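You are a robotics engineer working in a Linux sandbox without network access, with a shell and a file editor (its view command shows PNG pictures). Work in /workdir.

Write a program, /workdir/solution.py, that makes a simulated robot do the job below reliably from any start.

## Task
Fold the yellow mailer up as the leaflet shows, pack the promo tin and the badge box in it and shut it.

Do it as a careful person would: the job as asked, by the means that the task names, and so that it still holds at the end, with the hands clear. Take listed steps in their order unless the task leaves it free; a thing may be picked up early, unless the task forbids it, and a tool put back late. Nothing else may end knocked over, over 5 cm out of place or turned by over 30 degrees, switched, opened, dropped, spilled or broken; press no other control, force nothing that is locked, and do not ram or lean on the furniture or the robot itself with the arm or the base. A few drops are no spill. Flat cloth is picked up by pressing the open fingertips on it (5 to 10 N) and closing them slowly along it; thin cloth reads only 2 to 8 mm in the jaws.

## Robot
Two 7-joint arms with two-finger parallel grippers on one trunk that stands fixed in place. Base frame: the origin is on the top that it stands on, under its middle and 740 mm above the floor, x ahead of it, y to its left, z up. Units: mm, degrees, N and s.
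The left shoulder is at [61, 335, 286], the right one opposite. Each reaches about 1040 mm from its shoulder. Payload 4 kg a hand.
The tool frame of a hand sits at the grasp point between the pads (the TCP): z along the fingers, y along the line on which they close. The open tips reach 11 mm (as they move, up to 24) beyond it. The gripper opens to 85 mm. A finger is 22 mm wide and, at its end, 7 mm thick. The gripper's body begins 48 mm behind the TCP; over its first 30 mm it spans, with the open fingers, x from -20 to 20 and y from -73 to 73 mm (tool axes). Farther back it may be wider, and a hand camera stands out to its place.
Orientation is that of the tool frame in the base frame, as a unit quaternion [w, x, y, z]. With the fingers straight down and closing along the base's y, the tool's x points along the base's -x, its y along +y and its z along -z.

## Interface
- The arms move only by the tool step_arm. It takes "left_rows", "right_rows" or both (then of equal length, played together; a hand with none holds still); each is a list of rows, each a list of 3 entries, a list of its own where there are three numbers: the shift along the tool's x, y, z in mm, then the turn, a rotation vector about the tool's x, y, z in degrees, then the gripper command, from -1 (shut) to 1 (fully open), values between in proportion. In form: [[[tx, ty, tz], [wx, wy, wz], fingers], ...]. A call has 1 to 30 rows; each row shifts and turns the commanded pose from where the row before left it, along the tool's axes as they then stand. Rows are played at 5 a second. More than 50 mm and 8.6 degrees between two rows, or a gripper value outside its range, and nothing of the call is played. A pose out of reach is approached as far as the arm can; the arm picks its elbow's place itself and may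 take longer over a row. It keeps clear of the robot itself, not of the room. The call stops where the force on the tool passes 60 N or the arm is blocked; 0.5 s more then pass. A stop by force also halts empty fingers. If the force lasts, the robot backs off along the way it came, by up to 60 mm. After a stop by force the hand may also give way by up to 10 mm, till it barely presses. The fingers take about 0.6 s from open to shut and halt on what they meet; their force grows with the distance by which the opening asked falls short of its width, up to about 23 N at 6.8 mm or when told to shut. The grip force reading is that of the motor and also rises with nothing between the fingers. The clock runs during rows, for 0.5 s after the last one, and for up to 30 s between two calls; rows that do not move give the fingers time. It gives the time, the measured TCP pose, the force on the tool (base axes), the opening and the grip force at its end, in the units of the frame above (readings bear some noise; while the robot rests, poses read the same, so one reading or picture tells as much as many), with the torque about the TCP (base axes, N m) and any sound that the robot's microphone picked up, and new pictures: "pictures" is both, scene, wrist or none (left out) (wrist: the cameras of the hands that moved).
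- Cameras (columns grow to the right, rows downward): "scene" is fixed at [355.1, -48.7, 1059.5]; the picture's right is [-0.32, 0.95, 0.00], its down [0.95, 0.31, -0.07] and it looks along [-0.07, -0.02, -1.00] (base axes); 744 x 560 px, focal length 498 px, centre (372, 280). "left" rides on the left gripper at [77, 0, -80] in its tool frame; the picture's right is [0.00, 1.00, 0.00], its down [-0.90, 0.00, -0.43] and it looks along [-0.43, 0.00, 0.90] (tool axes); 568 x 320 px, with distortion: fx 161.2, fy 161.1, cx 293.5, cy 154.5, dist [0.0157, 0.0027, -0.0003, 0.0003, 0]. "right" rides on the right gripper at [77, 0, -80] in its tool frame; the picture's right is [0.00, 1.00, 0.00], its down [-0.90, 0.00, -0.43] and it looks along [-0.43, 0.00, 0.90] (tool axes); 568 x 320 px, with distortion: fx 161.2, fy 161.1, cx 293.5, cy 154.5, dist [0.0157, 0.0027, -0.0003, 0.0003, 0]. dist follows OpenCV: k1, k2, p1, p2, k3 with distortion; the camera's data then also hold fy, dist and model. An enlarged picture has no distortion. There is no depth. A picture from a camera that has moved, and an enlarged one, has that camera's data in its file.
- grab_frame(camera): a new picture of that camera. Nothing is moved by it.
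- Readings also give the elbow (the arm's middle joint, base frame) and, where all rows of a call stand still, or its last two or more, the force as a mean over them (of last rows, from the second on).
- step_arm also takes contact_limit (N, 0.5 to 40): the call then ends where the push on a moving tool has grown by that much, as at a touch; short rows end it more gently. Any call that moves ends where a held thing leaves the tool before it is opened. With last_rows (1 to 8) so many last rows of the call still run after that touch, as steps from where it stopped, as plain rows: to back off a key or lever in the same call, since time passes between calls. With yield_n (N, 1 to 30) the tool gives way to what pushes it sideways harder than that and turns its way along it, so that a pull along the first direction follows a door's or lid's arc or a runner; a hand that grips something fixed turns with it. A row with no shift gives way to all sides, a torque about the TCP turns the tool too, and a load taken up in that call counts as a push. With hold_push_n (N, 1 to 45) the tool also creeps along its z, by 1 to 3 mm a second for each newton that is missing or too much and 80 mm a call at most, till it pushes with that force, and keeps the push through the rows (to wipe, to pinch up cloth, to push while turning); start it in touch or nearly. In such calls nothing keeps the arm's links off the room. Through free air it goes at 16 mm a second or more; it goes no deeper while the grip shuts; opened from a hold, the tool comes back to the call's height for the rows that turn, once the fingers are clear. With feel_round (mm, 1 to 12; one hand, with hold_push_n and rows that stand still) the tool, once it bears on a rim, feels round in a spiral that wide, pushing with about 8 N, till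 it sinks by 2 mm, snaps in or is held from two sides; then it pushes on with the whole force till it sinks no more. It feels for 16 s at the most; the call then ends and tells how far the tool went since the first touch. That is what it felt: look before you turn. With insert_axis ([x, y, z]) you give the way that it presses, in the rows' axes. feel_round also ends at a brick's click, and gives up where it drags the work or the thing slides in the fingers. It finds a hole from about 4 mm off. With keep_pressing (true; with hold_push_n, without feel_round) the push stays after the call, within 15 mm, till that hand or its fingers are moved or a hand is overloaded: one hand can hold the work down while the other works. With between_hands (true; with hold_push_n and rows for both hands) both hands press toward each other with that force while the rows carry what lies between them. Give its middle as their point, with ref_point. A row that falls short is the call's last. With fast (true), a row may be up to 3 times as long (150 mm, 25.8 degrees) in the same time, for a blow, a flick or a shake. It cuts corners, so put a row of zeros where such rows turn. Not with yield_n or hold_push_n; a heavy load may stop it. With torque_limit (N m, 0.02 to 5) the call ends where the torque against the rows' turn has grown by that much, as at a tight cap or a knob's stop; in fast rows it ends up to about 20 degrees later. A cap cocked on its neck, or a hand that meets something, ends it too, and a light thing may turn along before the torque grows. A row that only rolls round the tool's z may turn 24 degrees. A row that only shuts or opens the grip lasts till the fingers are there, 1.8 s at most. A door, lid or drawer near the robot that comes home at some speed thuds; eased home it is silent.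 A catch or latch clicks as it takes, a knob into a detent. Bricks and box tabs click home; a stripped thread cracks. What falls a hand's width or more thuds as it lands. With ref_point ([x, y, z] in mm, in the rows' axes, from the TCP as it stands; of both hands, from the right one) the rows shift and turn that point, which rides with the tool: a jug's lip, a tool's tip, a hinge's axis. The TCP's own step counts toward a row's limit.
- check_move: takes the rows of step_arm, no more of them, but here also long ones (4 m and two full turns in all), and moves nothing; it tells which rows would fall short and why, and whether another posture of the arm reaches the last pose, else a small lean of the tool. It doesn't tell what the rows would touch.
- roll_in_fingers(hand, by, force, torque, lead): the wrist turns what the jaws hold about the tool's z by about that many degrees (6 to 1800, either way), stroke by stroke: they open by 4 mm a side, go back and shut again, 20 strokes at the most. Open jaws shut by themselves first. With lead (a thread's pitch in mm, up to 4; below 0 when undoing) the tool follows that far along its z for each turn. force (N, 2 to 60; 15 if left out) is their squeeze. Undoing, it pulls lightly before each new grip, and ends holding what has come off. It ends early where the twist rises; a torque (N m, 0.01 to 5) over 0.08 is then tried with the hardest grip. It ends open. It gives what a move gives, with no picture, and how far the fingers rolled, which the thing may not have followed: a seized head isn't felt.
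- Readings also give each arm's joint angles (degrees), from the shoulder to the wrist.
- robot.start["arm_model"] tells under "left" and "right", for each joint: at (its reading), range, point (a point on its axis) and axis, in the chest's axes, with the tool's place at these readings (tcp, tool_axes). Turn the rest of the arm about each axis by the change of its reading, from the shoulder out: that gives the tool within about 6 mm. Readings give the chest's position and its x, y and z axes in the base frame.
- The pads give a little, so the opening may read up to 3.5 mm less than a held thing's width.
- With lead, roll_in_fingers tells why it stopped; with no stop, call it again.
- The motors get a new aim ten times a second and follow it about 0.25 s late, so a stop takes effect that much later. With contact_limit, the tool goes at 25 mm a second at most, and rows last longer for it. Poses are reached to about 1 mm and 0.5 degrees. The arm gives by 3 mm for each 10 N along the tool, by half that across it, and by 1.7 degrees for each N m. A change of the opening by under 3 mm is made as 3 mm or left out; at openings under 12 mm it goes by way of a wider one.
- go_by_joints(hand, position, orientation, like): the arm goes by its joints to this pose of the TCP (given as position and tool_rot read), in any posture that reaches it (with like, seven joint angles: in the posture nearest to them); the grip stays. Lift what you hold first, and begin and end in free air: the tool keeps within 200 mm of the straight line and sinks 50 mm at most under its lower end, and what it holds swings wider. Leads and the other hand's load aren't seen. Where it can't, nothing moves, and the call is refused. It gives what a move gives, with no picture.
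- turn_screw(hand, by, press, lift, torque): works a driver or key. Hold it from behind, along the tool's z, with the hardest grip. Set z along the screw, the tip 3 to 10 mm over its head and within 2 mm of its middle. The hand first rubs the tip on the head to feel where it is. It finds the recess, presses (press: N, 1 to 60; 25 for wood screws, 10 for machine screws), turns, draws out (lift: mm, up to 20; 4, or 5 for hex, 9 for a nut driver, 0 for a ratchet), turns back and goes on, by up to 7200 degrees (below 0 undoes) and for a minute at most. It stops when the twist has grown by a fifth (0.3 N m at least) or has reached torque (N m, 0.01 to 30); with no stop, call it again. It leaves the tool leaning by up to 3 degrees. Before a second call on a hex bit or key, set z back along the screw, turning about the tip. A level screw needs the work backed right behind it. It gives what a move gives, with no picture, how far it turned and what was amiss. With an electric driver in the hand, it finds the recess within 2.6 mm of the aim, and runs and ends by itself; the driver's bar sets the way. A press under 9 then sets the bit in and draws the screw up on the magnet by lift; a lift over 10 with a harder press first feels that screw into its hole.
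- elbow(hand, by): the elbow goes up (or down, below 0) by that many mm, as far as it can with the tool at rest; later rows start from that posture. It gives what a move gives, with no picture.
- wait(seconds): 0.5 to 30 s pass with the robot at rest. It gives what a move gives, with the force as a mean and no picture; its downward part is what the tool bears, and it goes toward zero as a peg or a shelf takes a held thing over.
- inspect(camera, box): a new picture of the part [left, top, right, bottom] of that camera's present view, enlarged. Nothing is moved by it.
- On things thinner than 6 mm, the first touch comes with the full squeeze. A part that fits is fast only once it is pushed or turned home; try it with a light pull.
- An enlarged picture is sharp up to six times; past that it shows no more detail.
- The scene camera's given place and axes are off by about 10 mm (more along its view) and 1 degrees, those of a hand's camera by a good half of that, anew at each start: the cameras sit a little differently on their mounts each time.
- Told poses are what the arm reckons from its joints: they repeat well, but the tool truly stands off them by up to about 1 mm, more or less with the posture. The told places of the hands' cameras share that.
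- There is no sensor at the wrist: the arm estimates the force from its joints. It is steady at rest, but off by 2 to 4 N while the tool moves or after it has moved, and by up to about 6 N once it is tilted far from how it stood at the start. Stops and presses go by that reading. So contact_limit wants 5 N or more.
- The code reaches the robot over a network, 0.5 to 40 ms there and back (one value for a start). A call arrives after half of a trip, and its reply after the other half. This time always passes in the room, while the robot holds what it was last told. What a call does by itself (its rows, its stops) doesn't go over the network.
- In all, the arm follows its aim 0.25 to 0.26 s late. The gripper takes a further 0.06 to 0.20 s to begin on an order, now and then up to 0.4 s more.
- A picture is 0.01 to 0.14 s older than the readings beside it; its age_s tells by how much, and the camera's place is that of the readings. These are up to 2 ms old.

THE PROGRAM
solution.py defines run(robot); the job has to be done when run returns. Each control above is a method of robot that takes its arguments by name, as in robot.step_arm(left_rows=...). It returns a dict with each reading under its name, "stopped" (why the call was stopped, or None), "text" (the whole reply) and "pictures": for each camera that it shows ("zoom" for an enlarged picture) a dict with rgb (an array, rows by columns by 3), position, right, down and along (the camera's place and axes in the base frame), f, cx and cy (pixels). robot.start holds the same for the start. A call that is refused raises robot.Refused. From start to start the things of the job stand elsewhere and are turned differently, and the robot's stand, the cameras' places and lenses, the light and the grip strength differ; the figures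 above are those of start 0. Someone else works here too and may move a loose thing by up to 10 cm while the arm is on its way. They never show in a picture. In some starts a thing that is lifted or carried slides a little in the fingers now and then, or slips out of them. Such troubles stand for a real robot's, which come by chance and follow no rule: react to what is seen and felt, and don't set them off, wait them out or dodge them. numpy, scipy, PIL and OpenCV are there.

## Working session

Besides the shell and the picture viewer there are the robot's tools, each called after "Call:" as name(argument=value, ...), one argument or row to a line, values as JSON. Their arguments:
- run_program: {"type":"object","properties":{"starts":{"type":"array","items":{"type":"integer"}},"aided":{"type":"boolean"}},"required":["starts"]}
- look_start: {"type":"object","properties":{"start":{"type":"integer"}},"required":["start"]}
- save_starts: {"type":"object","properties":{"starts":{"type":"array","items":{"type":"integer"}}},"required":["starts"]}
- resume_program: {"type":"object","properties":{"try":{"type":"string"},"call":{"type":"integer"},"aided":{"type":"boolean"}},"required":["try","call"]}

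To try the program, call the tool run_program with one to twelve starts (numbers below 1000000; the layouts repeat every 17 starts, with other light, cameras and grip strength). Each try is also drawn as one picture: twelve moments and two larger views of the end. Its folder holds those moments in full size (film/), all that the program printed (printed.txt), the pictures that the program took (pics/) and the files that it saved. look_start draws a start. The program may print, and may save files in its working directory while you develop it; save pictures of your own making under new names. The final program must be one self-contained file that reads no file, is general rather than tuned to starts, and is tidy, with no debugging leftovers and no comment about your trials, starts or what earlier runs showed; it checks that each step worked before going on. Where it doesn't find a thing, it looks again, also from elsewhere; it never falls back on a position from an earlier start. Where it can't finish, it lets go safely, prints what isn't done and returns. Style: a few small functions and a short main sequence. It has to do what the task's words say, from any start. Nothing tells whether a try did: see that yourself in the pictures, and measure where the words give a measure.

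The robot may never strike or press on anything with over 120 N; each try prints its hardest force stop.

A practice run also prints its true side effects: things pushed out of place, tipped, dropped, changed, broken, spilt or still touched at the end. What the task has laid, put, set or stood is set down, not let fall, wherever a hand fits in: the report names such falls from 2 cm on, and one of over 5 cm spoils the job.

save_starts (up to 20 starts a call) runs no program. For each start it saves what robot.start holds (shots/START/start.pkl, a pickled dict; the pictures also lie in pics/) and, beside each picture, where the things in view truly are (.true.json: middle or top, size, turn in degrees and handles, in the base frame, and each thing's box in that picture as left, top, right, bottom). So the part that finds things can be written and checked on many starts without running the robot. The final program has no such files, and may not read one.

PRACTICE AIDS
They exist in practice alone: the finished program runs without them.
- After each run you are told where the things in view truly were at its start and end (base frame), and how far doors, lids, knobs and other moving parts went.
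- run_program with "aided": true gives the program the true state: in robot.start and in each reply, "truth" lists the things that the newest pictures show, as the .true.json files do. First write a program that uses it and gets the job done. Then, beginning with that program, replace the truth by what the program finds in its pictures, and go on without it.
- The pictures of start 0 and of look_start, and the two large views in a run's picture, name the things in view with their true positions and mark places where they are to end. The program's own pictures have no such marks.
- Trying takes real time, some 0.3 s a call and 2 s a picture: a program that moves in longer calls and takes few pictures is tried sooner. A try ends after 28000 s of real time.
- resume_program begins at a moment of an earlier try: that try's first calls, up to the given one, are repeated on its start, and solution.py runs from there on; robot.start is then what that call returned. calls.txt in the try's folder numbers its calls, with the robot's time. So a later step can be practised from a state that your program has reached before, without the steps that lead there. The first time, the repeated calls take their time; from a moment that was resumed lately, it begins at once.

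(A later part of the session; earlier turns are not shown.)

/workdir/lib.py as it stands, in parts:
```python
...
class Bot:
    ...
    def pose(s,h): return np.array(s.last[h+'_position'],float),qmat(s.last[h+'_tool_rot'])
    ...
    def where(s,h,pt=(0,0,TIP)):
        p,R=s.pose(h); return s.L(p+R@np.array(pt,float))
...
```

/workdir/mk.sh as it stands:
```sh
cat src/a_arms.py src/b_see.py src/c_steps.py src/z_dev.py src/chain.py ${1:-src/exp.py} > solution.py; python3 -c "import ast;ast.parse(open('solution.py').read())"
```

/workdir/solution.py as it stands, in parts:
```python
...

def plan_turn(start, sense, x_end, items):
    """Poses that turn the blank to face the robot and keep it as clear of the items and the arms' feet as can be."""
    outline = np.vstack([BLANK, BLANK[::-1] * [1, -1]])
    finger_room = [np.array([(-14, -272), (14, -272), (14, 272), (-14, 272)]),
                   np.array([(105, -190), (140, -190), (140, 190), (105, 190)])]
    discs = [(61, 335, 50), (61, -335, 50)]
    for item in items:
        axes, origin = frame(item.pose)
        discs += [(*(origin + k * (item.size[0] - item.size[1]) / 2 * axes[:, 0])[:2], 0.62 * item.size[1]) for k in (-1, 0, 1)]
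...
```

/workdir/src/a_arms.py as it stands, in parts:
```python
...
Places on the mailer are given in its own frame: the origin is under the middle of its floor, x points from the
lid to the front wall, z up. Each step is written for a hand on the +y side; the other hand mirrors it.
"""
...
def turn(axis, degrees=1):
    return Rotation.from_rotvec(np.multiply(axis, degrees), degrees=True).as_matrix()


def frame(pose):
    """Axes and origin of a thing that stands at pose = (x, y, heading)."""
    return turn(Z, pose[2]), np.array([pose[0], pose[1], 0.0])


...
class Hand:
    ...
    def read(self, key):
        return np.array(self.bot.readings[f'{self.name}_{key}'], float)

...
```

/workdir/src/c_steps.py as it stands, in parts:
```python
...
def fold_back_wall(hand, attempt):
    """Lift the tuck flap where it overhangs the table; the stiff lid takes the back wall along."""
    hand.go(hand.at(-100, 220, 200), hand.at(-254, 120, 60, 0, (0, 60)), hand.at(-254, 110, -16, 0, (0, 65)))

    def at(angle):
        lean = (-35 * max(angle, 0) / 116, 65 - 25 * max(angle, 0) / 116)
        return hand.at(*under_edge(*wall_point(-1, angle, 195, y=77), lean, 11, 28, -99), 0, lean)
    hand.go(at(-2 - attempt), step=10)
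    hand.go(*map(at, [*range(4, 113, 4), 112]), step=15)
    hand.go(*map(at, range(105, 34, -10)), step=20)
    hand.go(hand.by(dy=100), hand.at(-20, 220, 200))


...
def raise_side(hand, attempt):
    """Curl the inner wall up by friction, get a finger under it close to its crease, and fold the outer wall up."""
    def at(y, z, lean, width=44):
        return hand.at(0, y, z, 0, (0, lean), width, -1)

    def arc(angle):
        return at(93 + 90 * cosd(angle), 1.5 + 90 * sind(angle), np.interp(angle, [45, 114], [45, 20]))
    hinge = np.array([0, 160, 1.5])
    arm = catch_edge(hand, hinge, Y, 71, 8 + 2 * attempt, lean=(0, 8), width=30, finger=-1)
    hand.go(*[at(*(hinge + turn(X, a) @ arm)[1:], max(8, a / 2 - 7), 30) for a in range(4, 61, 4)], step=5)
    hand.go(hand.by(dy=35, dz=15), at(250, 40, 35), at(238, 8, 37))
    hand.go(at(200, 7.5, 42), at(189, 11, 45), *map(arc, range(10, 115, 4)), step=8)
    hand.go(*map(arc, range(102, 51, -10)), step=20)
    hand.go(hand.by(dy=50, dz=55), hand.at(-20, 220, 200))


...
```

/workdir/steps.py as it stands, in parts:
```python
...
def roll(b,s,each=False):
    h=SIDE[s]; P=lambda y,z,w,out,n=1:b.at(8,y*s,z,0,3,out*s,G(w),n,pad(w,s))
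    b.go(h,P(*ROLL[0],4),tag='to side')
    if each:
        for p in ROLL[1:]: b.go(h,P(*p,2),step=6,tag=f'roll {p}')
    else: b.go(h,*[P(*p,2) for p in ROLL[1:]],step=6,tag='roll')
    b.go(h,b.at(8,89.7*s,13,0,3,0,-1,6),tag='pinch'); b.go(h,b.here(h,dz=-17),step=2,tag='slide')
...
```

```bash
cd /workdir && echo 21; grep -n "J7\|JUMP\|item\|lean\|clicks\|route" runs/052_start21/log.txt | cut -c1-170 | awk 'NR%2==0 || /JUMP|item|lean|clicks|route/' | head -50; echo 23; tail -14 runs/052_start23/log.txt | cut -c1-250; echo 28;  grep -n "J7" runs/052_start28/log.txt | cut -c1-170 | tail; tail -4 runs/052_start28/log.txt | cut -c1-250; echo 32; tail -22 runs/052_start32/log.txt | cut -c1-200
```

```text
21
22:route [[325.0, -80.0, 30.0], [325.0, -30.0, 64.0], [325.0, -30.0, 103.0], [325.0, -30.0, 142.0], [325.0, -20.0, 180.0]]
26:   JUMP yellow mailer [281.0, -116.0, 2.0] 116.0 -> [322.0, -33.0, 2.0] -142.0
39:#64 fold_back_wall+7 R[-254.3 52.0 -29.6] F[-2.2 0.9 0.4] (29)   J7=169 e[364.1 -592.8 161.1]
41:#66 fold_back_wall+9 R[-221.7 54.0 89.0] F[-1.4 1.0 0.3] (29)  bw=47 lid=1 M[-2,-1,2|1|0] J7=153 e[392.1 -588.1 288.1]
87:#131 raise_side+12 R[0.1 130.4 85.5] F[-0.6 2.8 -0.2] w44.0 (28)  rbe=82 rfe=87 riw=19 row=50 rwt=4 J7=121 e[267.8 -668.1 426.2]
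128:clicks 2
144:clicks 4
151:#218 pick+7 L[184.3 232.4 7.0] F[-2.1 -0.9 0.2] w46.0    J7=159 e[371.1 389.9 563.0]
153:lean -40
154:#221 carry+4 L[45.8 254.3 36.7] F[-1.0 -0.4 0.8] w46.0    J7=158 e[377.0 351.2 562.1]
161:lean 12
169:item [ -1.53557785 -43.97319639  13.        ] 0.0
172:#242 pick+7 R[120.6 363.4 5.6] F[-1.4 0.9 -0.6] w48.8    J7=129 e[398.0 -566.0 371.9]
174:lean -28
182:lean 12
190:item [-3.46137628 44.14769387 13.        ] 0.0
195:#272 fold_tuck+4 R[-59.0 49.4 220.3] F[-2.3 3.0 -1.3] w2.8 (36)   J7=94 e[276.1 -686.0 223.9]
197:#275 fold_tuck+6 R[-23.0 160.8 198.3] F[-2.6 2.0 1.3] w24.0 (35)   J7=136 e[142.1 -713.1 132.0]
200:#278 fold_wing+5 R[-31.9 52.9 120.4] F[-0.9 4.7 0.3] (35)  rlw=143 J7=96 e[273.2 -690.0 235.2]
202:#280 fold_wing+9 R[-57.9 44.7 120.4] F[-1.4 5.9 0.4] w8.0 (35)  rlw=172 J7=95 e[291.0 -678.2 233.9]
209:#289 fold_wing+4 L[-77.4 119.0 122.0] F[-4.9 -1.4 0.3] (35)   J7=141 e[288.9 679.9 337.9]
211:#291 fold_wing+6 L[-19.2 119.4 122.3] F[-5.4 -2.2 0.8] (35)  llw=72 J7=147 e[260.0 699.1 320.1]
213:#293 fold_wing+10 L[-49.0 165.9 121.1] F[-4.3 -2.4 0.1] w48.8 (35)   J7=142 e[242.9 702.1 360.1]
216:#300 hold_rim+3 L[5.1 87.0 76.6] F[-7.5 -0.2 26.4] (35) bear True  J7=154 e[255.0 692.0 194.0]
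227:#317 shut_all+4 L[2.4 170.3 107.2] F[-5.3 -2.2 -0.4]   M[-0,-3,2|-1|0] J7=148 e[205.9 723.9 305.9]
23
#202 park+2 R[-19.7 220.4 199.6] F[-1.1 -3.1 -0.2] (40)   
== tray bw=90 fw=91 lbe=90 lfe=90 liw=86 low=90 lwt=94 rwt=93
#204 park+2 L[-18.7 221.0 198.7] F[0.8 -1.2 -0.4]    
== tray lbe=90 liw=86 low=90 lwt=93 rbe=90 rfe=90 riw=86 row=90 rwt=93
#206 pick+5 L[36.5 307.5 102.8] F[-2.1 -0.2 1.6] w80.5    
== promo tin [242. 349. -34.]
#208 pick+7 L[36.8 307.4 3.4] F[-1.9 0.6 0.9] w45.9    
#209 pick+8 L[37.0 307.1 33.5] F[-2.0 1.1 -1.1] w45.9    
lean 18
#212 carry+4 L[46.0 255.2 33.4] F[0.7 -1.4 -0.9] w45.9    
== tray lbe=90 lfe=90 liw=86 low=90 lwt=93 rwt=93
   !  left hand out of reach, approached as far as the arm can: row 9 (row 9: joint 1, 4 at its end (1 is at the shoulder); short by 9.0 mm and 2.0 degrees)
#215 put_in+7 L[23.3 169.9 51.9] F[1.2 -0.8 -1.1] w45.9  TROUBLE  
TROUBLE the left hand did not get there: out of reach
28
39:#62 fold_back_wall+2 R[-253.4 109.5 -17.0] F[-1.1 0.1 -1.8] (31)   J7=170 e[282.1 -665.1 160.8]
40:#63 fold_back_wall+7 R[-252.7 51.0 -29.5] F[-1.5 1.6 -1.9] (31)   J7=167 e[312.8 -640.2 154.9]
41:#64 fold_back_wall+8 R[1.1 59.5 177.1] F[-2.8 0.0 -0.5] (31)  bw=107 lid=8 M[-2,-1,2|1|0] J7=130 e[333.9 -619.9 421.0]
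42:#65 fold_back_wall+9 R[-220.3 53.0 88.5] F[-1.7 -0.4 -1.1] (31)  bw=47 lid=1 M[-2,-1,2|1|0] J7=152 e[348.2 -636.9 284.9]
85:#128 raise_side+9 R[1.4 174.3 55.3] F[-0.2 0.8 -2.1] w30.0 (28)   J7=105 e[259.0 -665.9 442.9]
86:#129 raise_side+10 R[2.3 218.4 19.1] F[-1.0 0.7 -1.0] w44.0 (28)   J7=133 e[132.0 -744.9 299.0]
88:#132 raise_side+12 R[2.2 129.8 85.3] F[-0.3 -1.3 -0.7] w44.0 (27)   J7=116 e[213.0 -718.2 342.1]
101:#159 park+2 R[-20.4 219.0 200.2] F[0.6 0.1 -1.5] (21)  M[3,-0,2|0|0] J7=176 e[52.0 -313.2 707.1]
115:#172 crease_top+4 R[-23.2 219.2 200.0] F[0.5 -0.0 -1.6] (10) TROUBLE  J7=176 e[52.0 -313.2 707.1]
== braced bw=90 fw=91 lbe=86 lfe=87 liw=21 low=42 lid=-3 rfe=88 M[3,-0,2|0|0]
   !  right hand out of reach, approached as far as the arm can: row 1 (row 1: joint 7 at its end (1 is at the shoulder); short by 9.0 mm and 6.0 degrees)
#172 crease_top+4 R[-23.2 219.2 200.0] F[0.5 -0.0 -1.6] (10) TROUBLE  J7=176 e[52.0 -313.2 707.1]
TROUBLE the right hand did not get there: out of reach
32
#40 fold_front_wall+11 L[111.3 120.3 201.5] F[0.6 -1.6 -1.0] (41)   
== front fw=56
#42 fold_all+15 R[231.4 225.5 249.8] F[-0.2 -2.1 1.0]    
route [[192.0, -50.0, -24.0], [272.0, -90.0, -60.0], [302.0, -90.0, -100.0], [302.0, -60.0, -140.0], [302.0, 0.0, -180.0]]
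#43 drag+6 L[76.3 -35.9 33.4] F[2.3 -0.1 0.1] w40.0    
#44 drag+7 L[77.4 -35.4 35.0] F[0.7 -1.0 -0.5] w2.8   fw=62 
#45 drag+11 L[59.9 -36.0 40.0] F[1.5 -1.6 0.0] w2.8   fw=89 M[0,-1,2|0|1] 
   JUMP yellow mailer [189.0, -41.0, 2.0] 70.0 -> [304.0, -86.0, 3.0] -38.0
   JUMP yellow mailer [304.0, -86.0, 3.0] -38.0 -> [303.0, -1.0, 2.0] -89.0
#47 drag+15 L[58.5 -34.1 39.4] F[0.2 0.1 0.0] w2.8    
#48 drag+16 L[81.6 -33.7 38.9] F[-1.0 0.0 0.2] w27.2   fw=55 M[-3,-1,9|1|7] 
#49 drag+17 L[81.0 -34.4 168.5] F[-0.1 2.3 -1.0] w40.0   M[-143,9,-313|-3|95] 
   !  heard: thud, thud
#50 fold_all+19 L[-19.2 220.4 219.8] F[-0.2 -0.8 0.9]   M[-436,-6,-707|-9|171] 
#52 park+2 L[-18.8 220.8 200.1] F[-0.9 -1.1 1.8]   M[-436,-6,-707|-9|171] 
== turned M[-436,-6,-707|-9|171]
#54 fold_all+19 R[-19.4 221.4 220.6] F[-1.6 -0.5 1.4]   M[0,0,-707|0|171] 
#56 park+2 R[-20.8 219.1 200.3] F[-1.3 -2.0 3.2]   M[0,0,-707|0|171] J7=155 e[424.8 -307.0 493.8]
== turned M[0,0,-707|0|171]
#58 hold_floor+1 L[34.7 68.6 6.2] F[0.7 0.2 0.6]   M[0,0,-707|0|171] J7=132 e[451.1 324.0 441.9]
#62 hold_floor+2 L[34.6 69.4 -26.1] F[1.9 -0.7 1.8]  bear False M[0,0,-707|0|171] J7=131 e[457.1 321.0 426.0]
TROUBLE the left hand found nothing to press on
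```

View /workdir/runs/052_start32/film.png

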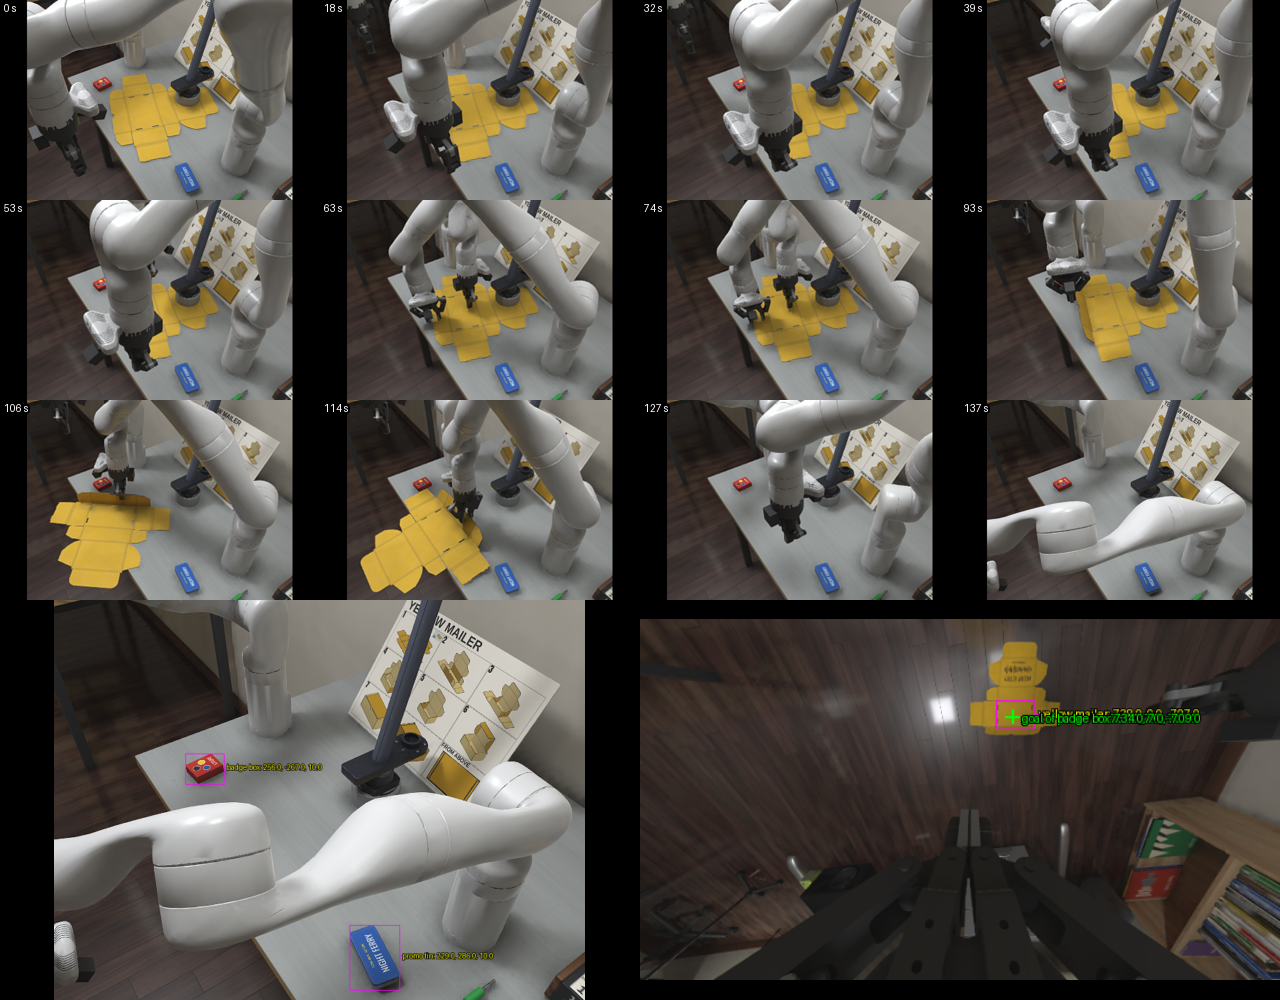

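```bash
cd /workdir && cat > mont.py <<'E'
import sys,pickle,cv2,numpy as np
def load(run):
    S=pickle.load(open(f'/workdir/runs/{run}/shots.pkl','rb'))
    for s in S: s['pic']['rgb']=cv2.imdecode(np.frombuffer(s['pic']['rgb'],np.uint8),1)
    return S
def montage(ims,cols,name='pics/s.png',scale=1):
    ims=[cv2.resize(i,None,fx=scale,fy=scale,interpolation=cv2.INTER_AREA) for i in ims]
    while len(ims)%cols: ims.append(ims[0]*0)
    cv2.imwrite(name,np.vstack([np.hstack(ims[i:i+cols]) for i in range(0,len(ims),cols)])[...,::-1])
if __name__=='__main__':
    S=load(sys.argv[1]); idx=eval(sys.argv[2]); ims=[]
    for i in idx:
        im=S[i]['pic']['rgb'].copy(); cv2.putText(im,f"{i} {S[i]['tag']} {S[i]['hand']}",(4,14),0,.5,(255,0,255),1); ims.append(im)
    montage(ims,int(sys.argv[3]),scale=float(sys.argv[4]) if len(sys.argv)>4 else 1)
    print([(i,s['tag'],s['hand'][0]) for i,s in enumerate(S)]); print({k:v for k,v in S[0]['pic'].items() if k!='rgb'})
E
python3 mont.py 052_start32 'range(9)' 3
```

```text
[(0, 'survey', 'l'), (1, 'survey', 'l'), (2, 'survey', 'l'), (3, 'survey', 'r'), (4, 'survey', 'r'), (5, 'survey', 'r'), (6, 'start', 'r'), (7, 'front', 'l'), (8, 'turned', 'l'), (9, 'turned', 'r')]
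{'position': array([260.7, -87.8, 345.3]), 'right': array([-1.    ,  0.0022,  0.0035]), 'down': array([0.0034, 0.9046, 0.4263]), 'along': array([-0.0021,  0.4263, -0.9046]), 'f': 161.2, 'cx': 293.5, 'cy': 154.5, 'fy': 161.1, 'dist': array([ 0.0157,  0.0027, -0.0003,  0.0003,  0.    ]), 'model': 'radial', 'age_s': 0.035}
```

View /workdir/pics/s.png

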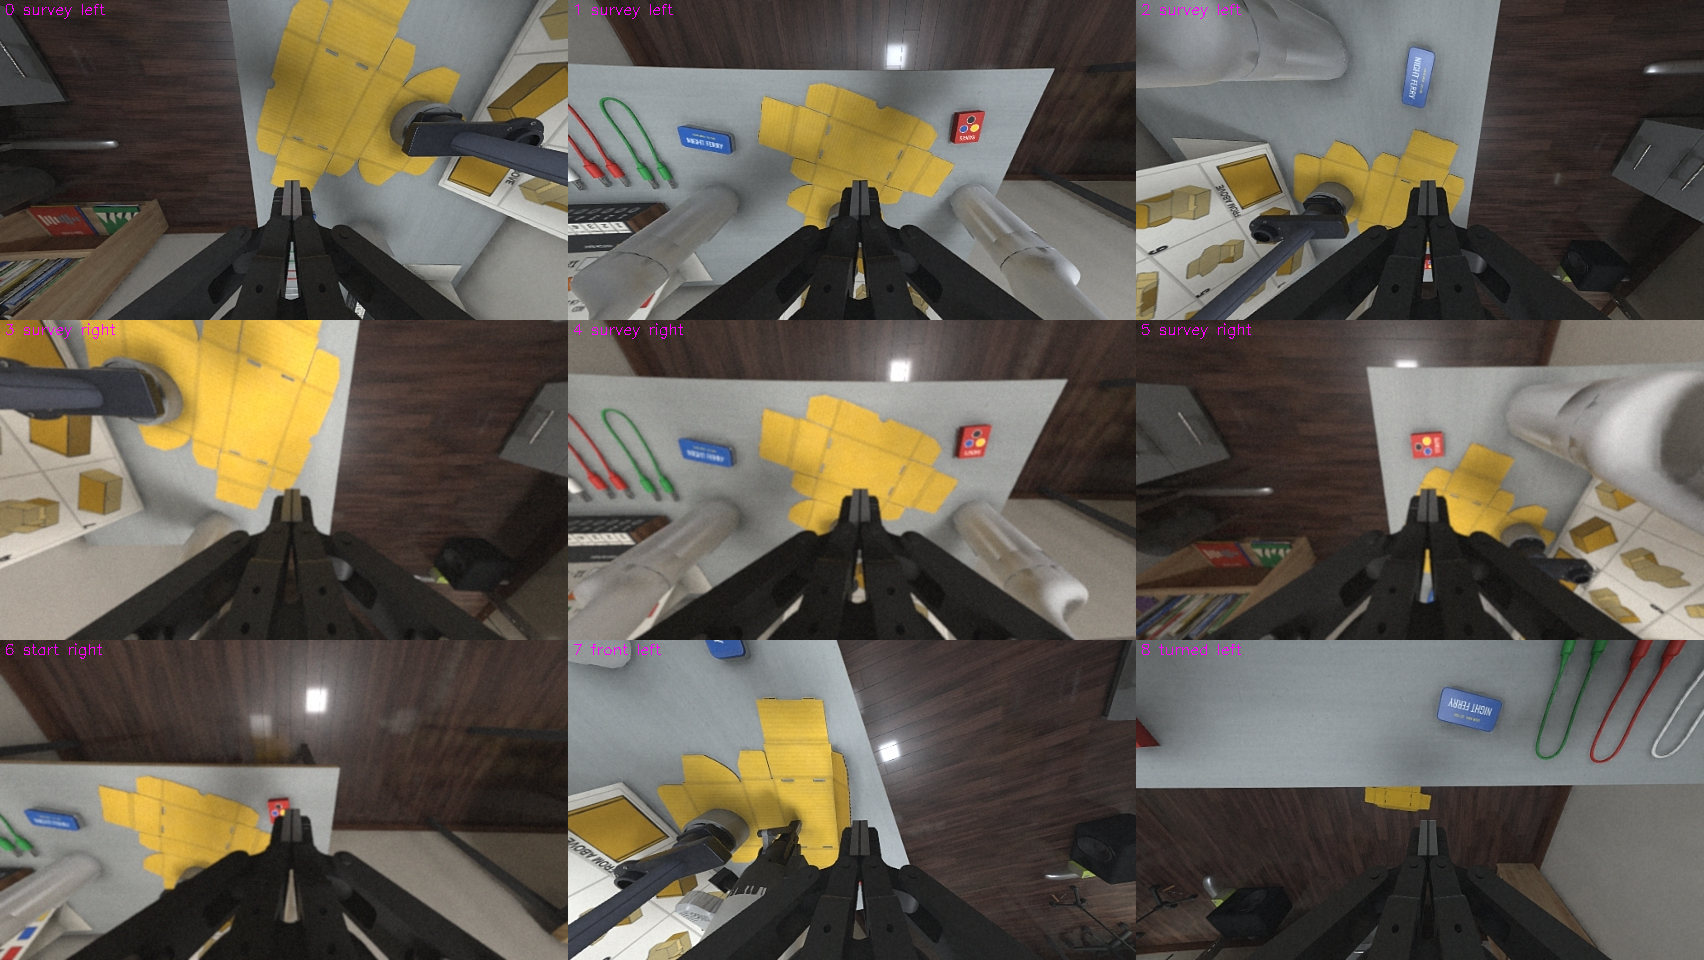

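```bash
cd /workdir && python3 mont.py 052_start21 '[8,9,10,12,14,16,18,19,20,21,22,23]' 3 | head -1
```

```text
[(0, 'survey', 'l'), (1, 'survey', 'l'), (2, 'survey', 'l'), (3, 'survey', 'r'), (4, 'survey', 'r'), (5, 'survey', 'r'), (6, 'start', 'r'), (7, 'front', 'r'), (8, 'turned', 'r'), (9, 'turned', 'l'), (10, 'back', 'r'), (11, 'ear', 'r'), (12, 'ear', 'r'), (13, 'swap', 'l'), (14, 'ear', 'l'), (15, 'ear', 'l'), (16, 'side', 'l'), (17, 'swap', 'r'), (18, 'side', 'r'), (19, 'braced', 'r'), (20, 'locked', 'l'), (21, 'tray', 'r'), (22, 'tray', 'l'), (23, 'promo tin', 'l'), (24, 'held', 'l'), (25, 'held', 'l'), (26, 'promo tin', 'l'), (27, 'promo tin', 'l'), (28, 'held', 'l'), (29, 'held', 'l'), (30, 'tray', 'r'), (31, 'packed', 'l'), (32, 'badge box', 'r'), (33, 'held', 'r'), (34, 'held', 'r'), (35, 'badge box', 'r'), (36, 'badge box', 'r'), (37, 'held', 'r'), (38, 'held', 'r'), (39, 'tray', 'l'), (40, 'packed', 'r'), (41, 'tuck', 'r'), (42, 'wing', 'r'), (43, 'wing', 'l'), (44, 'shut', 'r'), (45, 'shut', 'l')]
```

View /workdir/pics/s.png

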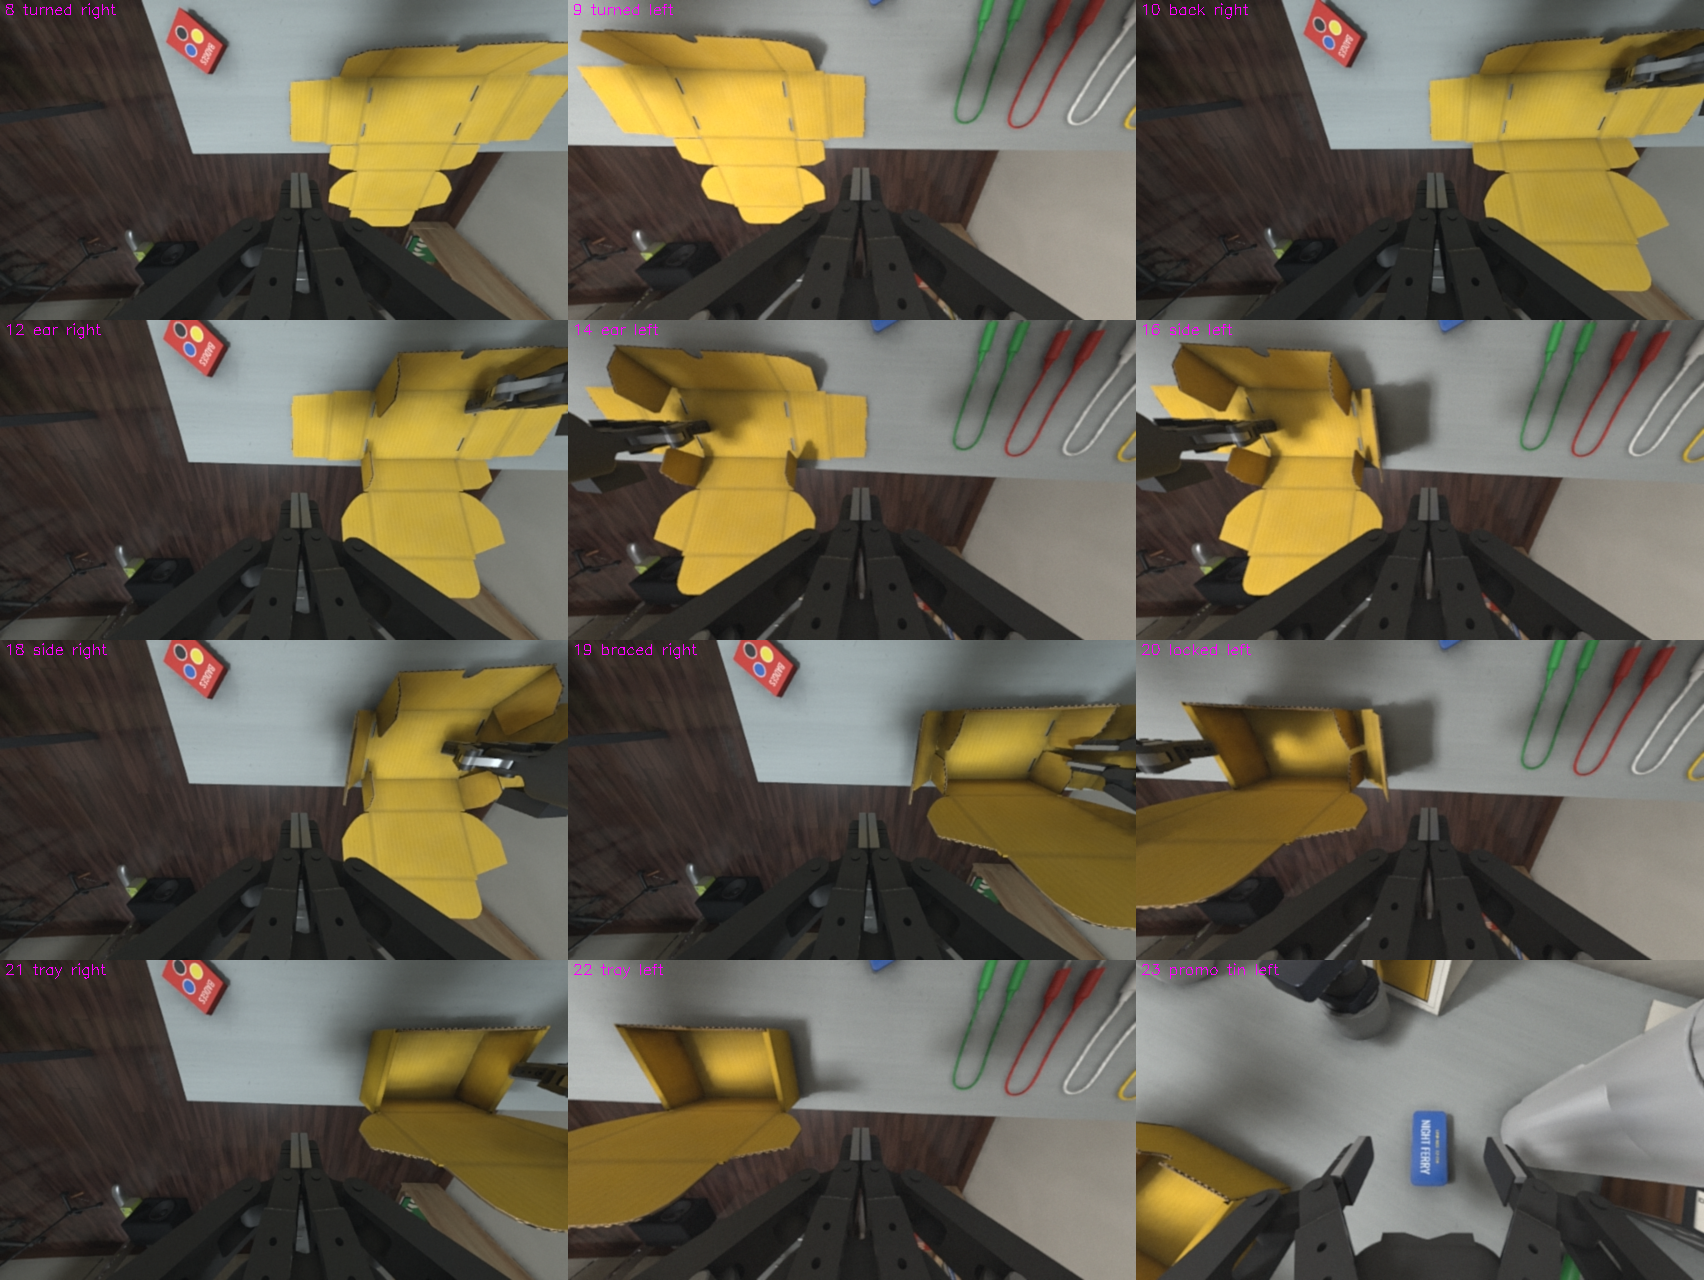

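```bash
cd /workdir && python3 - <<'E'
s=open('src/b_see.py').read()
plan=s[s.index("def plan_turn"):]
open('src/b_plan.py','w').write("\n\n"+s[s.index("BLANK = "):])
E
cat > src/b_see.py <<'E'


# ---------------------------------------------------------------- things

def both_sides(*half):
    return [*half, *[(x, -y) for x, y in half[::-1]]]


def blank_panels():
    """Each panel of the flat blank: its parent, its crease (outward direction, distance) and its outline."""
    panels = {
        'floor': (None, X, 0, both_sides((59, 93), (-59, 93))),
        'front wall': ('floor', X, 59, both_sides((110.5, 0), (113.7, 7.8), (121.5, 11), (121.5, 90), (59, 90))),
        'back wall': ('floor', -X, 59, both_sides((-59, 90), (-122, 90))),
        'lid': ('back wall', -X, 122, both_sides((-122, 82), (-238, 82))),
        'tuck flap': ('lid', -X, 238, both_sides((-238, 77), (-280, 77), (-292, 72), (-297, 60)))}
    ear = np.array([(61.4, 90), (119.5, 90), (119.5, 119), (107, 143), (61.4, 143)])
    for side in (1, -1):
        for name, parent, crease, outline in (
                ('front ear', 'front wall', 90, ear),
                ('back ear', 'back wall', 90, ear * [-1, 1]),
                ('wing', 'lid', 82, [(-124, 82), (-135, 105), (-150, 118), (-175, 135), (-210, 135), (-230, 82)]),
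                ('outer wall', 'floor', 93, [(59, 93), (59, 156.3), (-59, 156.3), (-59, 93)]),
                ('wall top', ('outer wall', side), 156.3, [(54, 156.3), (54, 163), (-54, 163), (-54, 156.3)]),
                ('inner wall', ('wall top', side), 163, [(54, 163), (54, 223), (-54, 223), (-54, 163)])):
            panels[name, side] = parent, side * Y, crease, np.multiply(outline, [1, side])
    return panels


class Mailer:
    name, colour = 'mailer', np.array([0, 1, -1])
    panels = blank_panels()

    def __init__(self):
        self.pose, self.shape = np.zeros(3), dict.fromkeys(self.panels, 0.0)

    def faces(self, eye=None):
        """Each panel's face toward the eye, with the creases bent by the angles in `shape`."""
        axes, origin = frame(self.pose)
        frames, faces = {None: (axes, origin + 1.5 * Z)}, []
        for name, (parent, outward, crease, outline) in self.panels.items():
            axes, origin = frames[parent]
            bent = axes @ turn([outward[1], -outward[0], 0], self.shape[name]) if self.shape[name] else axes
            frames[name] = bent, origin + (axes - bent) @ (crease * outward)
            face = outline @ bent[:, :2].T + frames[name][1]
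            faces.append(face if eye is None else face + 1.5 * np.sign((eye - face[0]) @ bent[:, 2]) * bent[:, 2])
        return faces


class Item:
    def __init__(self, name, size, colour):
        self.name, self.size, self.colour = name, size, np.array(colour)
        self.pose, self.shape = np.zeros(3), dict(height=0.0, pitch=0.0)

    def faces(self, eye=None):
        axes, origin = frame(self.pose)
        axes = axes @ turn(Y, self.shape['pitch'])
        x, y, z = np.divide(self.size, 2)
        rim = both_sides((x, y - 5), (x - 5, y), (5 - x, y), (-x, y - 5)) @ axes[:, :2].T + origin + (z + self.shape['height']) * Z
        top, bottom = rim + z * axes[:, 2], rim - z * axes[:, 2]
        return [top, *[np.array([top[k], top[k - 1], bottom[k - 1], bottom[k]]) for k in range(8)]]


# ---------------------------------------------------------------- seeing

class View:
    """A picture of a hand's camera. `mount` is how far that camera truly sits off its told place (mm, degrees)."""

    def __init__(self, picture, mount):
        self.picture, self.mount = picture, mount
        self.eye, self.rgb = np.array(picture['position']), picture['rgb'].astype(np.float32)
        self.axes = np.array([picture['right'], picture['down'], picture['along']]).T
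        rows, columns = np.indices(self.rgb.shape[:2])
        x, y = (columns - picture['cx']) / picture['f'], (rows - picture['cy']) / picture['f']
        self.clear = (y < 0.03) | (abs(x) > np.interp(y, [0.03, 0.3, 0.36, 1.05], [0.15, 0.25, 0.55, 1.25]))  # of the fingers

    def project(self, points):
        seen = ((points - self.eye) @ self.axes - self.mount[:3]) @ turn(self.mount[3:])
        x, y = np.moveaxis(np.clip(seen[..., :2] / np.maximum(seen[..., 2:], 5), -4, 4), -1, 0)
        k1, k2, p1, p2, k3 = self.picture['dist']
        r2 = x * x + y * y
        radial = 1 + np.minimum(r2, 5) * (k1 + np.minimum(r2, 5) * (k2 + np.minimum(r2, 5) * k3))
        u, v = x * radial + 2 * p1 * x * y + p2 * (r2 + 2 * x * x), y * radial + p1 * (r2 + 2 * y * y) + 2 * p2 * x * y
        return np.stack([self.picture['cx'] + self.picture['f'] * u, self.picture['cy'] + self.picture['fy'] * v], -1)

    @staticmethod
    def sample(image, pixels, outside=0):
        return cv2.remap(image, pixels.astype(np.float32) - 0.5, None, cv2.INTER_LINEAR, borderValue=outside)

    def evidence(self, thing):
        """For each pixel: 1 where it has the thing's colour, -1 where not, 0 where the fingers may hide it."""
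        coloured = np.clip((tint(self.rgb, thing) - 0.14) / 0.04, -1, 1)
        return np.where(self.clear, coloured, np.maximum(coloured, 0)).astype(np.float32)

    def silhouette(self, thing):
        mask = np.zeros(self.rgb.shape[:2], np.float32)
        for face in thing.faces(self.eye):
            cv2.fillPoly(mask, [np.int32(8 * self.project(face) - 4)], 1, shift=3)
        return mask

    def edges(self, thing, reach):
        """Match the thing's outline to the picture's colour edges within `reach` pixels.

        Returns a function that gives the matches' misses for the thing's state at the time, and the share that matched.
        """
        faces = thing.faces(self.eye)
        corners, firsts = np.vstack(faces), np.cumsum([0, *map(len, faces)])
        sides = np.array([(first + k, first + (k + 1) % len(face)) for first, face in zip(firsts, faces) for k in range(len(face))])
        counts = (np.linalg.norm(np.diff(corners[sides], axis=1)[:, 0], axis=1) // 5).astype(int)
        ends, share = np.repeat(sides, counts, 0), np.concatenate([(np.arange(n) + 0.5) / max(n, 1) for n in counts])[:, None]

        def place(corners, share):
            return self.project(corners[ends[:, 0]] * (1 - share) + corners[ends[:, 1]] * share)
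        pixels = place(corners, share)
        normals = (place(corners, share + 0.01) - pixels)[:, ::-1] * [1, -1]
        normals /= np.linalg.norm(normals, axis=1)[:, None] + 1e-9
        across = self.sample(self.silhouette(thing), pixels[:, None] + np.array([-2.5, 2.5, 5, -5])[:, None] * normals[:, None])
        normals *= np.sign(across[:, :1] - across[:, 1:2])
        offsets = np.arange(-reach - 3, reach + 3.1, 0.5)
        lines = pixels[:, None] + offsets[:, None] * normals[:, None]
        outline = (abs(across[:, 0] - across[:, 1]) > 0.9) & (across[:, 2:].min(1) < 0.1)
        outline &= self.sample(self.clear.astype(np.float32), lines).min(1) > 0.9
        colours = self.sample(self.rgb, lines)
        hue = np.clip(tint(colours, thing), 0.05, 0.22)
        drop = hue[:, 3:-9] - hue[:, 9:-3] - 0.03 * abs(offsets[6:-6]) / reach
        best = drop.argmax(1)
        found = outline & (drop.max(1) > 0.06)
        level = np.take_along_axis(colours @ thing.colour, best[:, None] + np.arange(13), 1)
        level = (level - level[:, -1:]) / np.maximum(level[:, :1] - level[:, -1:], 1)
        target = pixels + (offsets[best] + np.clip(level, 0, 1).sum(1) / 2 - 0.25)[:, None] * normals

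        def misses():
            return ((place(np.vstack(thing.faces(self.eye)), share) - target) * normals).sum(1)[found]
        return misses, found.sum() / max(outline.sum(), 20)


def tint(rgb, thing):
    return rgb @ thing.colour / (rgb.sum(-1) + 25)


def search(thing, views, shifts, headings):
    """Move the thing to the place, out of a grid round its pose, where its faces have the most of its colour."""
    axes, origin = frame(thing.pose)
    points = np.vstack([face.mean(0) + k * (face - face.mean(0)) for face in thing.faces() for k in (0.4, 0.85)]) - origin
    grid = np.array([(x, y, 0) for x in shifts[0] for y in shifts[1]]) + origin
    evidence = [cv2.GaussianBlur(view.evidence(thing), (0, 0), 2) for view in views]
    scores = np.array([sum(view.sample(image, view.project(grid[:, None] + points @ turn(Z, heading).T)).mean(1)
                           for view, image in zip(views, evidence)) for heading in headings])
    heading, cell = np.unravel_index(scores.argmax(), scores.shape)
    thing.pose = np.array([*grid[cell, :2], thing.pose[2] + headings[heading]])


def sweep(mailer, views, panel):
    """Set a crease to the angle that explains the pictures best; it keeps the expected angle where they don't tell."""
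    expected, evidence = mailer.shape[panel], [view.evidence(mailer) for view in views]

    def score(angle):
        mailer.shape[panel] = angle
        return sum((view.silhouette(mailer) * image).sum() for view, image in zip(views, evidence)) - 2 * abs(angle - expected)
    mailer.shape[panel] = max([expected, *range(0, 121, 4)], key=score)


def fit(thing, views, free=(), mounts=()):
    """Adjust the thing's pose, the `free` parts of its shape and the mounts till its outline lies on the pictures' edges.

    Returns the share of the outline that does.
    """
    def load(values):
        thing.pose = values[:3].copy()
        thing.shape.update(zip(free, values[3:]))
        for mount, new in zip(mounts, values[3 + len(free):].reshape(-1, 6)):
            mount[:] = new
        return np.concatenate([misses() for misses, _ in matches])
    values = np.concatenate([thing.pose, [thing.shape[name] for name in free], *mounts])
    prior, spread = values.copy(), np.array([30, 30, 10] + [6] * len(free) + [4, 4, 4, 0.4, 0.4, 0.4] * len(mounts))
    for reach in (12, 8, 5, 3, 3):
        matches = [view.edges(thing, reach) for view in views]
        misses = load(values)
        slopes = np.array([load(values + 0.1 * nudge) - misses for nudge in np.eye(len(values))]).T / 0.1
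        change = np.zeros(len(values))
        for _ in range(8):
            weighted = slopes.T / (1 + ((misses + slopes @ change) / (reach / 4)) ** 2)
            change = np.linalg.solve(weighted @ slopes + np.diag(spread ** -2.0), (prior - values) / spread ** 2 - weighted @ misses)
        values += change
        misses = load(values)
    return np.mean([share for _, share in matches]) * (abs(misses) < 1.5).sum() / max(len(misses), 1)


def table_edge(views):
    """How far ahead the table ends."""
    places = np.arange(280, 600)
    points = np.array([[(x, y, 0) for y in range(-380, 381, 10)] for x in places])
    colours = np.hstack([view.sample(view.rgb, view.project(points), (np.nan,) * 3) for view in views])
    change = np.nanmedian(np.linalg.norm(colours[6:] - colours[:-6], axis=2), axis=1)
    return places[3 + change.argmax()]
E
cat > vt.py <<'E'
import sys,glob,time,numpy as np,cv2
from mont import load,montage
exec(open('src/a_arms.py').read()); exec(open('src/b_see.py').read())
np.set_printoptions(precision=1,suppress=True,linewidth=200)
def tpose(T,n): return np.array([*T[n]['centre'][:2],T[n]['yaw']-90.])
def items(): return [Item('promo tin',(96,46,19),(-1,0,1)),Item('badge box',(64,50,20),(1,-1,0))]
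def draw(v,things,k=2):
    im=cv2.resize(v.picture['rgb'],None,fx=k,fy=k,interpolation=cv2.INTER_CUBIC)
    for t in things:
        for f in t.faces(v.eye):
            f=np.vstack([np.linspace(a,b,5)[:-1] for a,b in zip(f,np.roll(f,-1,0))])
            cv2.polylines(im,[np.int32(8*(k*v.project(f)-.5))],True,(255,0,255),1,cv2.LINE_AA,3)
    return im
def survey(S):
    M={'left':np.zeros(6),'right':np.zeros(6)}; V=[View(s['pic'],M[s['hand']]) for s in S[:6]]
    m=Mailer(); m.pose=np.array([250.,0,0])
    search(m,[V[1],V[4]],(range(-150,151,15),range(-255,256,15)),range(-180,180,6)); p0=m.pose.copy()
    q0=fit(m,V); q=fit(m,V,mounts=list(M.values()))
    return m,M,V,p0,q0,q
if __name__=='__main__':
  for run in sys.argv[1:]:
    S=load(run); t=time.time(); m,M,V,p0,q0,q=survey(S); T=S[6]['truth']; tp=tpose(T,'yellow mailer')
    e=table_edge([V[1],V[4]]); o=''
    for it in items():
        it.pose=np.array([200.,0,0]); search(it,[V[1],V[4]],(range(-200,e-200,8),range(-450,451,8)),range(0,180,15)); a=it.pose.copy(); qi=fit(it,V)
        d=it.pose-tpose(T,it.name); d[2]=(d[2]+90)%180-90; o+=f' {d} {qi:.2f}'
    print(run,'coarse',p0-tp,'err',m.pose-tp,f'q {q0:.2f} {q:.2f}','edge',e,o,f'{time.time()-t:.1f}s'); print('      ',M['left'],M['right'])
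  montage([draw(V[i],[m]) for i in (0,1,3,4)],2,scale=.75)
E
python3 vt.py 050_start17 050_start25 050_start28 050_start30 052_start21 052_start23 052_start32
```

```text
050_start17 coarse [ 4.  4. -2.] err [-1.  -0.5 -0.1] q 0.40 0.86 edge 449  [-220. -342.  -25.] 0.00 [-2.3 -2.2  0.1] 0.47 4.8s
       [ 1.4  5.5 -0.3 -0.2 -0.  -0.1] [ 1.8  2.6  7.5 -0.4 -0.1  0.4]
050_start25 coarse [ 2. -3. -1.] err [0.4 0.6 0.6] q 0.44 0.94 edge 458  [-4.7 -2.   9.6] 0.30 [0.8 1.2 1. ] 0.45 3.9s
       [-2.6 -4.2  2.9  0.2 -0.   0.2] [ 0.  -1.3 11.  -0.1 -0.1 -0.6]
050_start28 coarse [-7. 12.  0.] err [1.2 1.5 0.2] q 0.55 0.91 edge 457  [-250. -355.  -62.] 0.00 [1.4 1.2 0.7] 0.48 3.9s
       [-3.4  2.9 -1.9 -0.2  0.2  0.2] [ 0.3 -5.8 -1.1 -0.7  0.5 -0.4]
050_start30 coarse [-16.  -5.   1.] err [ 0.2 -0.4 -0.5] q 0.30 0.88 edge 458  [-274. -340.  -62.] 0.00 [-0.8 -0.6  0. ] 0.45 4.2s
       [ 7.2 -8.3  2.8 -0.2  0.8  0.1] [-0.8 -0.8  9.7  0.2 -0.6  0.3]
052_start21 coarse [-5. -3.  3.] err [ 0.9 -0.2  0.1] q 0.45 0.89 edge 451  [-145. -289.  -27.] 0.00 [ 0.9  1.2 -0. ] 0.49 4.0s
       [ 2.7  3.7  1.3 -0.6 -0.4 -0.3] [-2.2  0.6  2.  -0.8 -0.4  0.2]
052_start23 coarse [ -8. -12.   0.] err [0.4 0.3 0.1] q 0.40 0.86 edge 455  [-0.5  0.1 -1.2] 0.32 [-0.   0.2 -0.5] 0.39 3.9s
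       [-7.6  1.2 -1.6 -0.4 -0.   0.3] [-1.  -2.2  5.6  0.2 -0.1  0.7]
052_start32 coarse [-15.  -4.   2.] err [-0.1 -0.1 -0.5] q 0.37 0.89 edge 460  [ 0.1 -0.8  0.6] 0.38 [-1.2 -0.1 -1.1] 0.46 4.0s
       [ 3.2 -2.8 -1.5  0.3 -0.3  0.3] [ 1.4  8.4  0.8 -0.2 -0.2 -0.4]<string>:194: RuntimeWarning: All-NaN slice encountered
```

```bash
cd /workdir && python3 - <<'E'
p='src/b_see.py'; s=open(p).read()
s=s.replace("""    points = np.vstack([face.mean(0) + k * (face - face.mean(0)) for face in thing.faces() for k in (0.4, 0.85)]) - origin
""","""    faces = [face - origin for face in thing.faces()]
    points = np.vstack([face.mean(0) + k * (face - face.mean(0)) for face in faces for k in (0.6, 0.85)])
    areas = np.concatenate([[np.linalg.norm(np.cross(face, np.roll(face, 1, 0)).sum(0)) / len(face)] * 2 * len(face) for face in faces])
""").replace("turn(Z, heading).T)).mean(1)\n","turn(Z, heading).T)) @ areas\n")
s=s.replace("""        return misses, found.sum() / max(outline.sum(), 20)""","""        return misses, outline.sum()""").replace("and the share that matched.","and the number of places tried.")
s=s.replace("""    return np.mean([share for _, share in matches]) * (abs(misses) < 1.5).sum() / max(len(misses), 1)""","""    return (abs(misses) < 1.5).sum() / max(sum(tried for _, tried in matches), 25)""")
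s=s.replace("[4, 4, 4, 0.4, 0.4, 0.4]","[4, 4, 6, 0.4, 0.4, 0.4]")
a=s.index("def table_edge"); s=s[:a]+'''def table_edge(views):
    """How far ahead the table ends."""
    places = np.arange(280, 600)
    points = np.array([[(x, y, 0) for y in range(-380, 381, 10)] for x in places])
    colours = np.hstack([view.sample(view.rgb, view.project(points)) for view in views])
    seen = np.hstack([view.sample(view.clear.astype(np.float32), view.project(points)) for view in views]) > 0.99
    change = np.linalg.norm(colours[6:] - colours[:-6], axis=2) * seen[6:] * seen[:-6]
    return places[3 + np.median(change, axis=1).argmax()]
'''
s=s.replace("def sample(image, pixels, outside=0):","def sample(image, pixels):").replace(", borderValue=outside)",")")
open(p,'w').write(s)
p='vt.py'; s=open(p).read()
s=s.replace("(-1,0,1)","(-.75,0,.75)").replace("(1,-1,0)","(.75,-.75,0)")
open(p,'w').write(s)
E
python3 vt.py 045_start17 050_start25 050_start28 050_start30 052_start21 052_start23 052_start32 | grep -v '^   '
```

```text
045_start17 coarse [  4. -11.  -2.] err [-0.7 -0.9 -0. ] q 0.42 0.85 edge 414  [-0.8 -1.4  0.2] 0.62 [-1.2 -2.6  0.5] 0.85 4.8s
050_start25 coarse [ 2. -3. -1.] err [0.4 0.6 0.6] q 0.44 0.93 edge 414  [ -9.3 -69.6 -13.4] 0.13 [0.8 1.3 1. ] 0.95 4.1s
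050_start28 coarse [-7. -3.  0.] err [1.2 1.5 0.2] q 0.55 0.92 edge 365  [-250. -355.  -62.] 0.00 [1.3 1.3 0.8] 0.94 3.7s
050_start30 coarse [-1. 10.  1.] err [ 0.2 -0.4 -0.5] q 0.30 0.88 edge 414  [ 0.8 -3.  -0.3] 0.47 [-0.8 -0.4 -0. ] 0.87 4.3s
052_start21 coarse [ -65.  -78. -129.] err [ -68.1  -96.1 -129.1] q 0.08 0.08 edge 425  [ 2.5  4.2 -0.3] 0.65 [-1.6 -9.8  0.3] 0.56 3.8s
052_start23 coarse [-8.  3.  0.] err [0.4 0.3 0.1] q 0.40 0.86 edge 365  [-0.1 -0.7 -1.9] 0.53 [-0.   0.2 -0.4] 0.76 3.9s
052_start32 coarse [-15.  -4.   2.] err [-0.1 -0.1 -0.5] q 0.37 0.89 edge 365  [ 0.3 -0.7  0.4] 0.61 [-1.2 -0.1 -0.9] 0.87 3.7s
```

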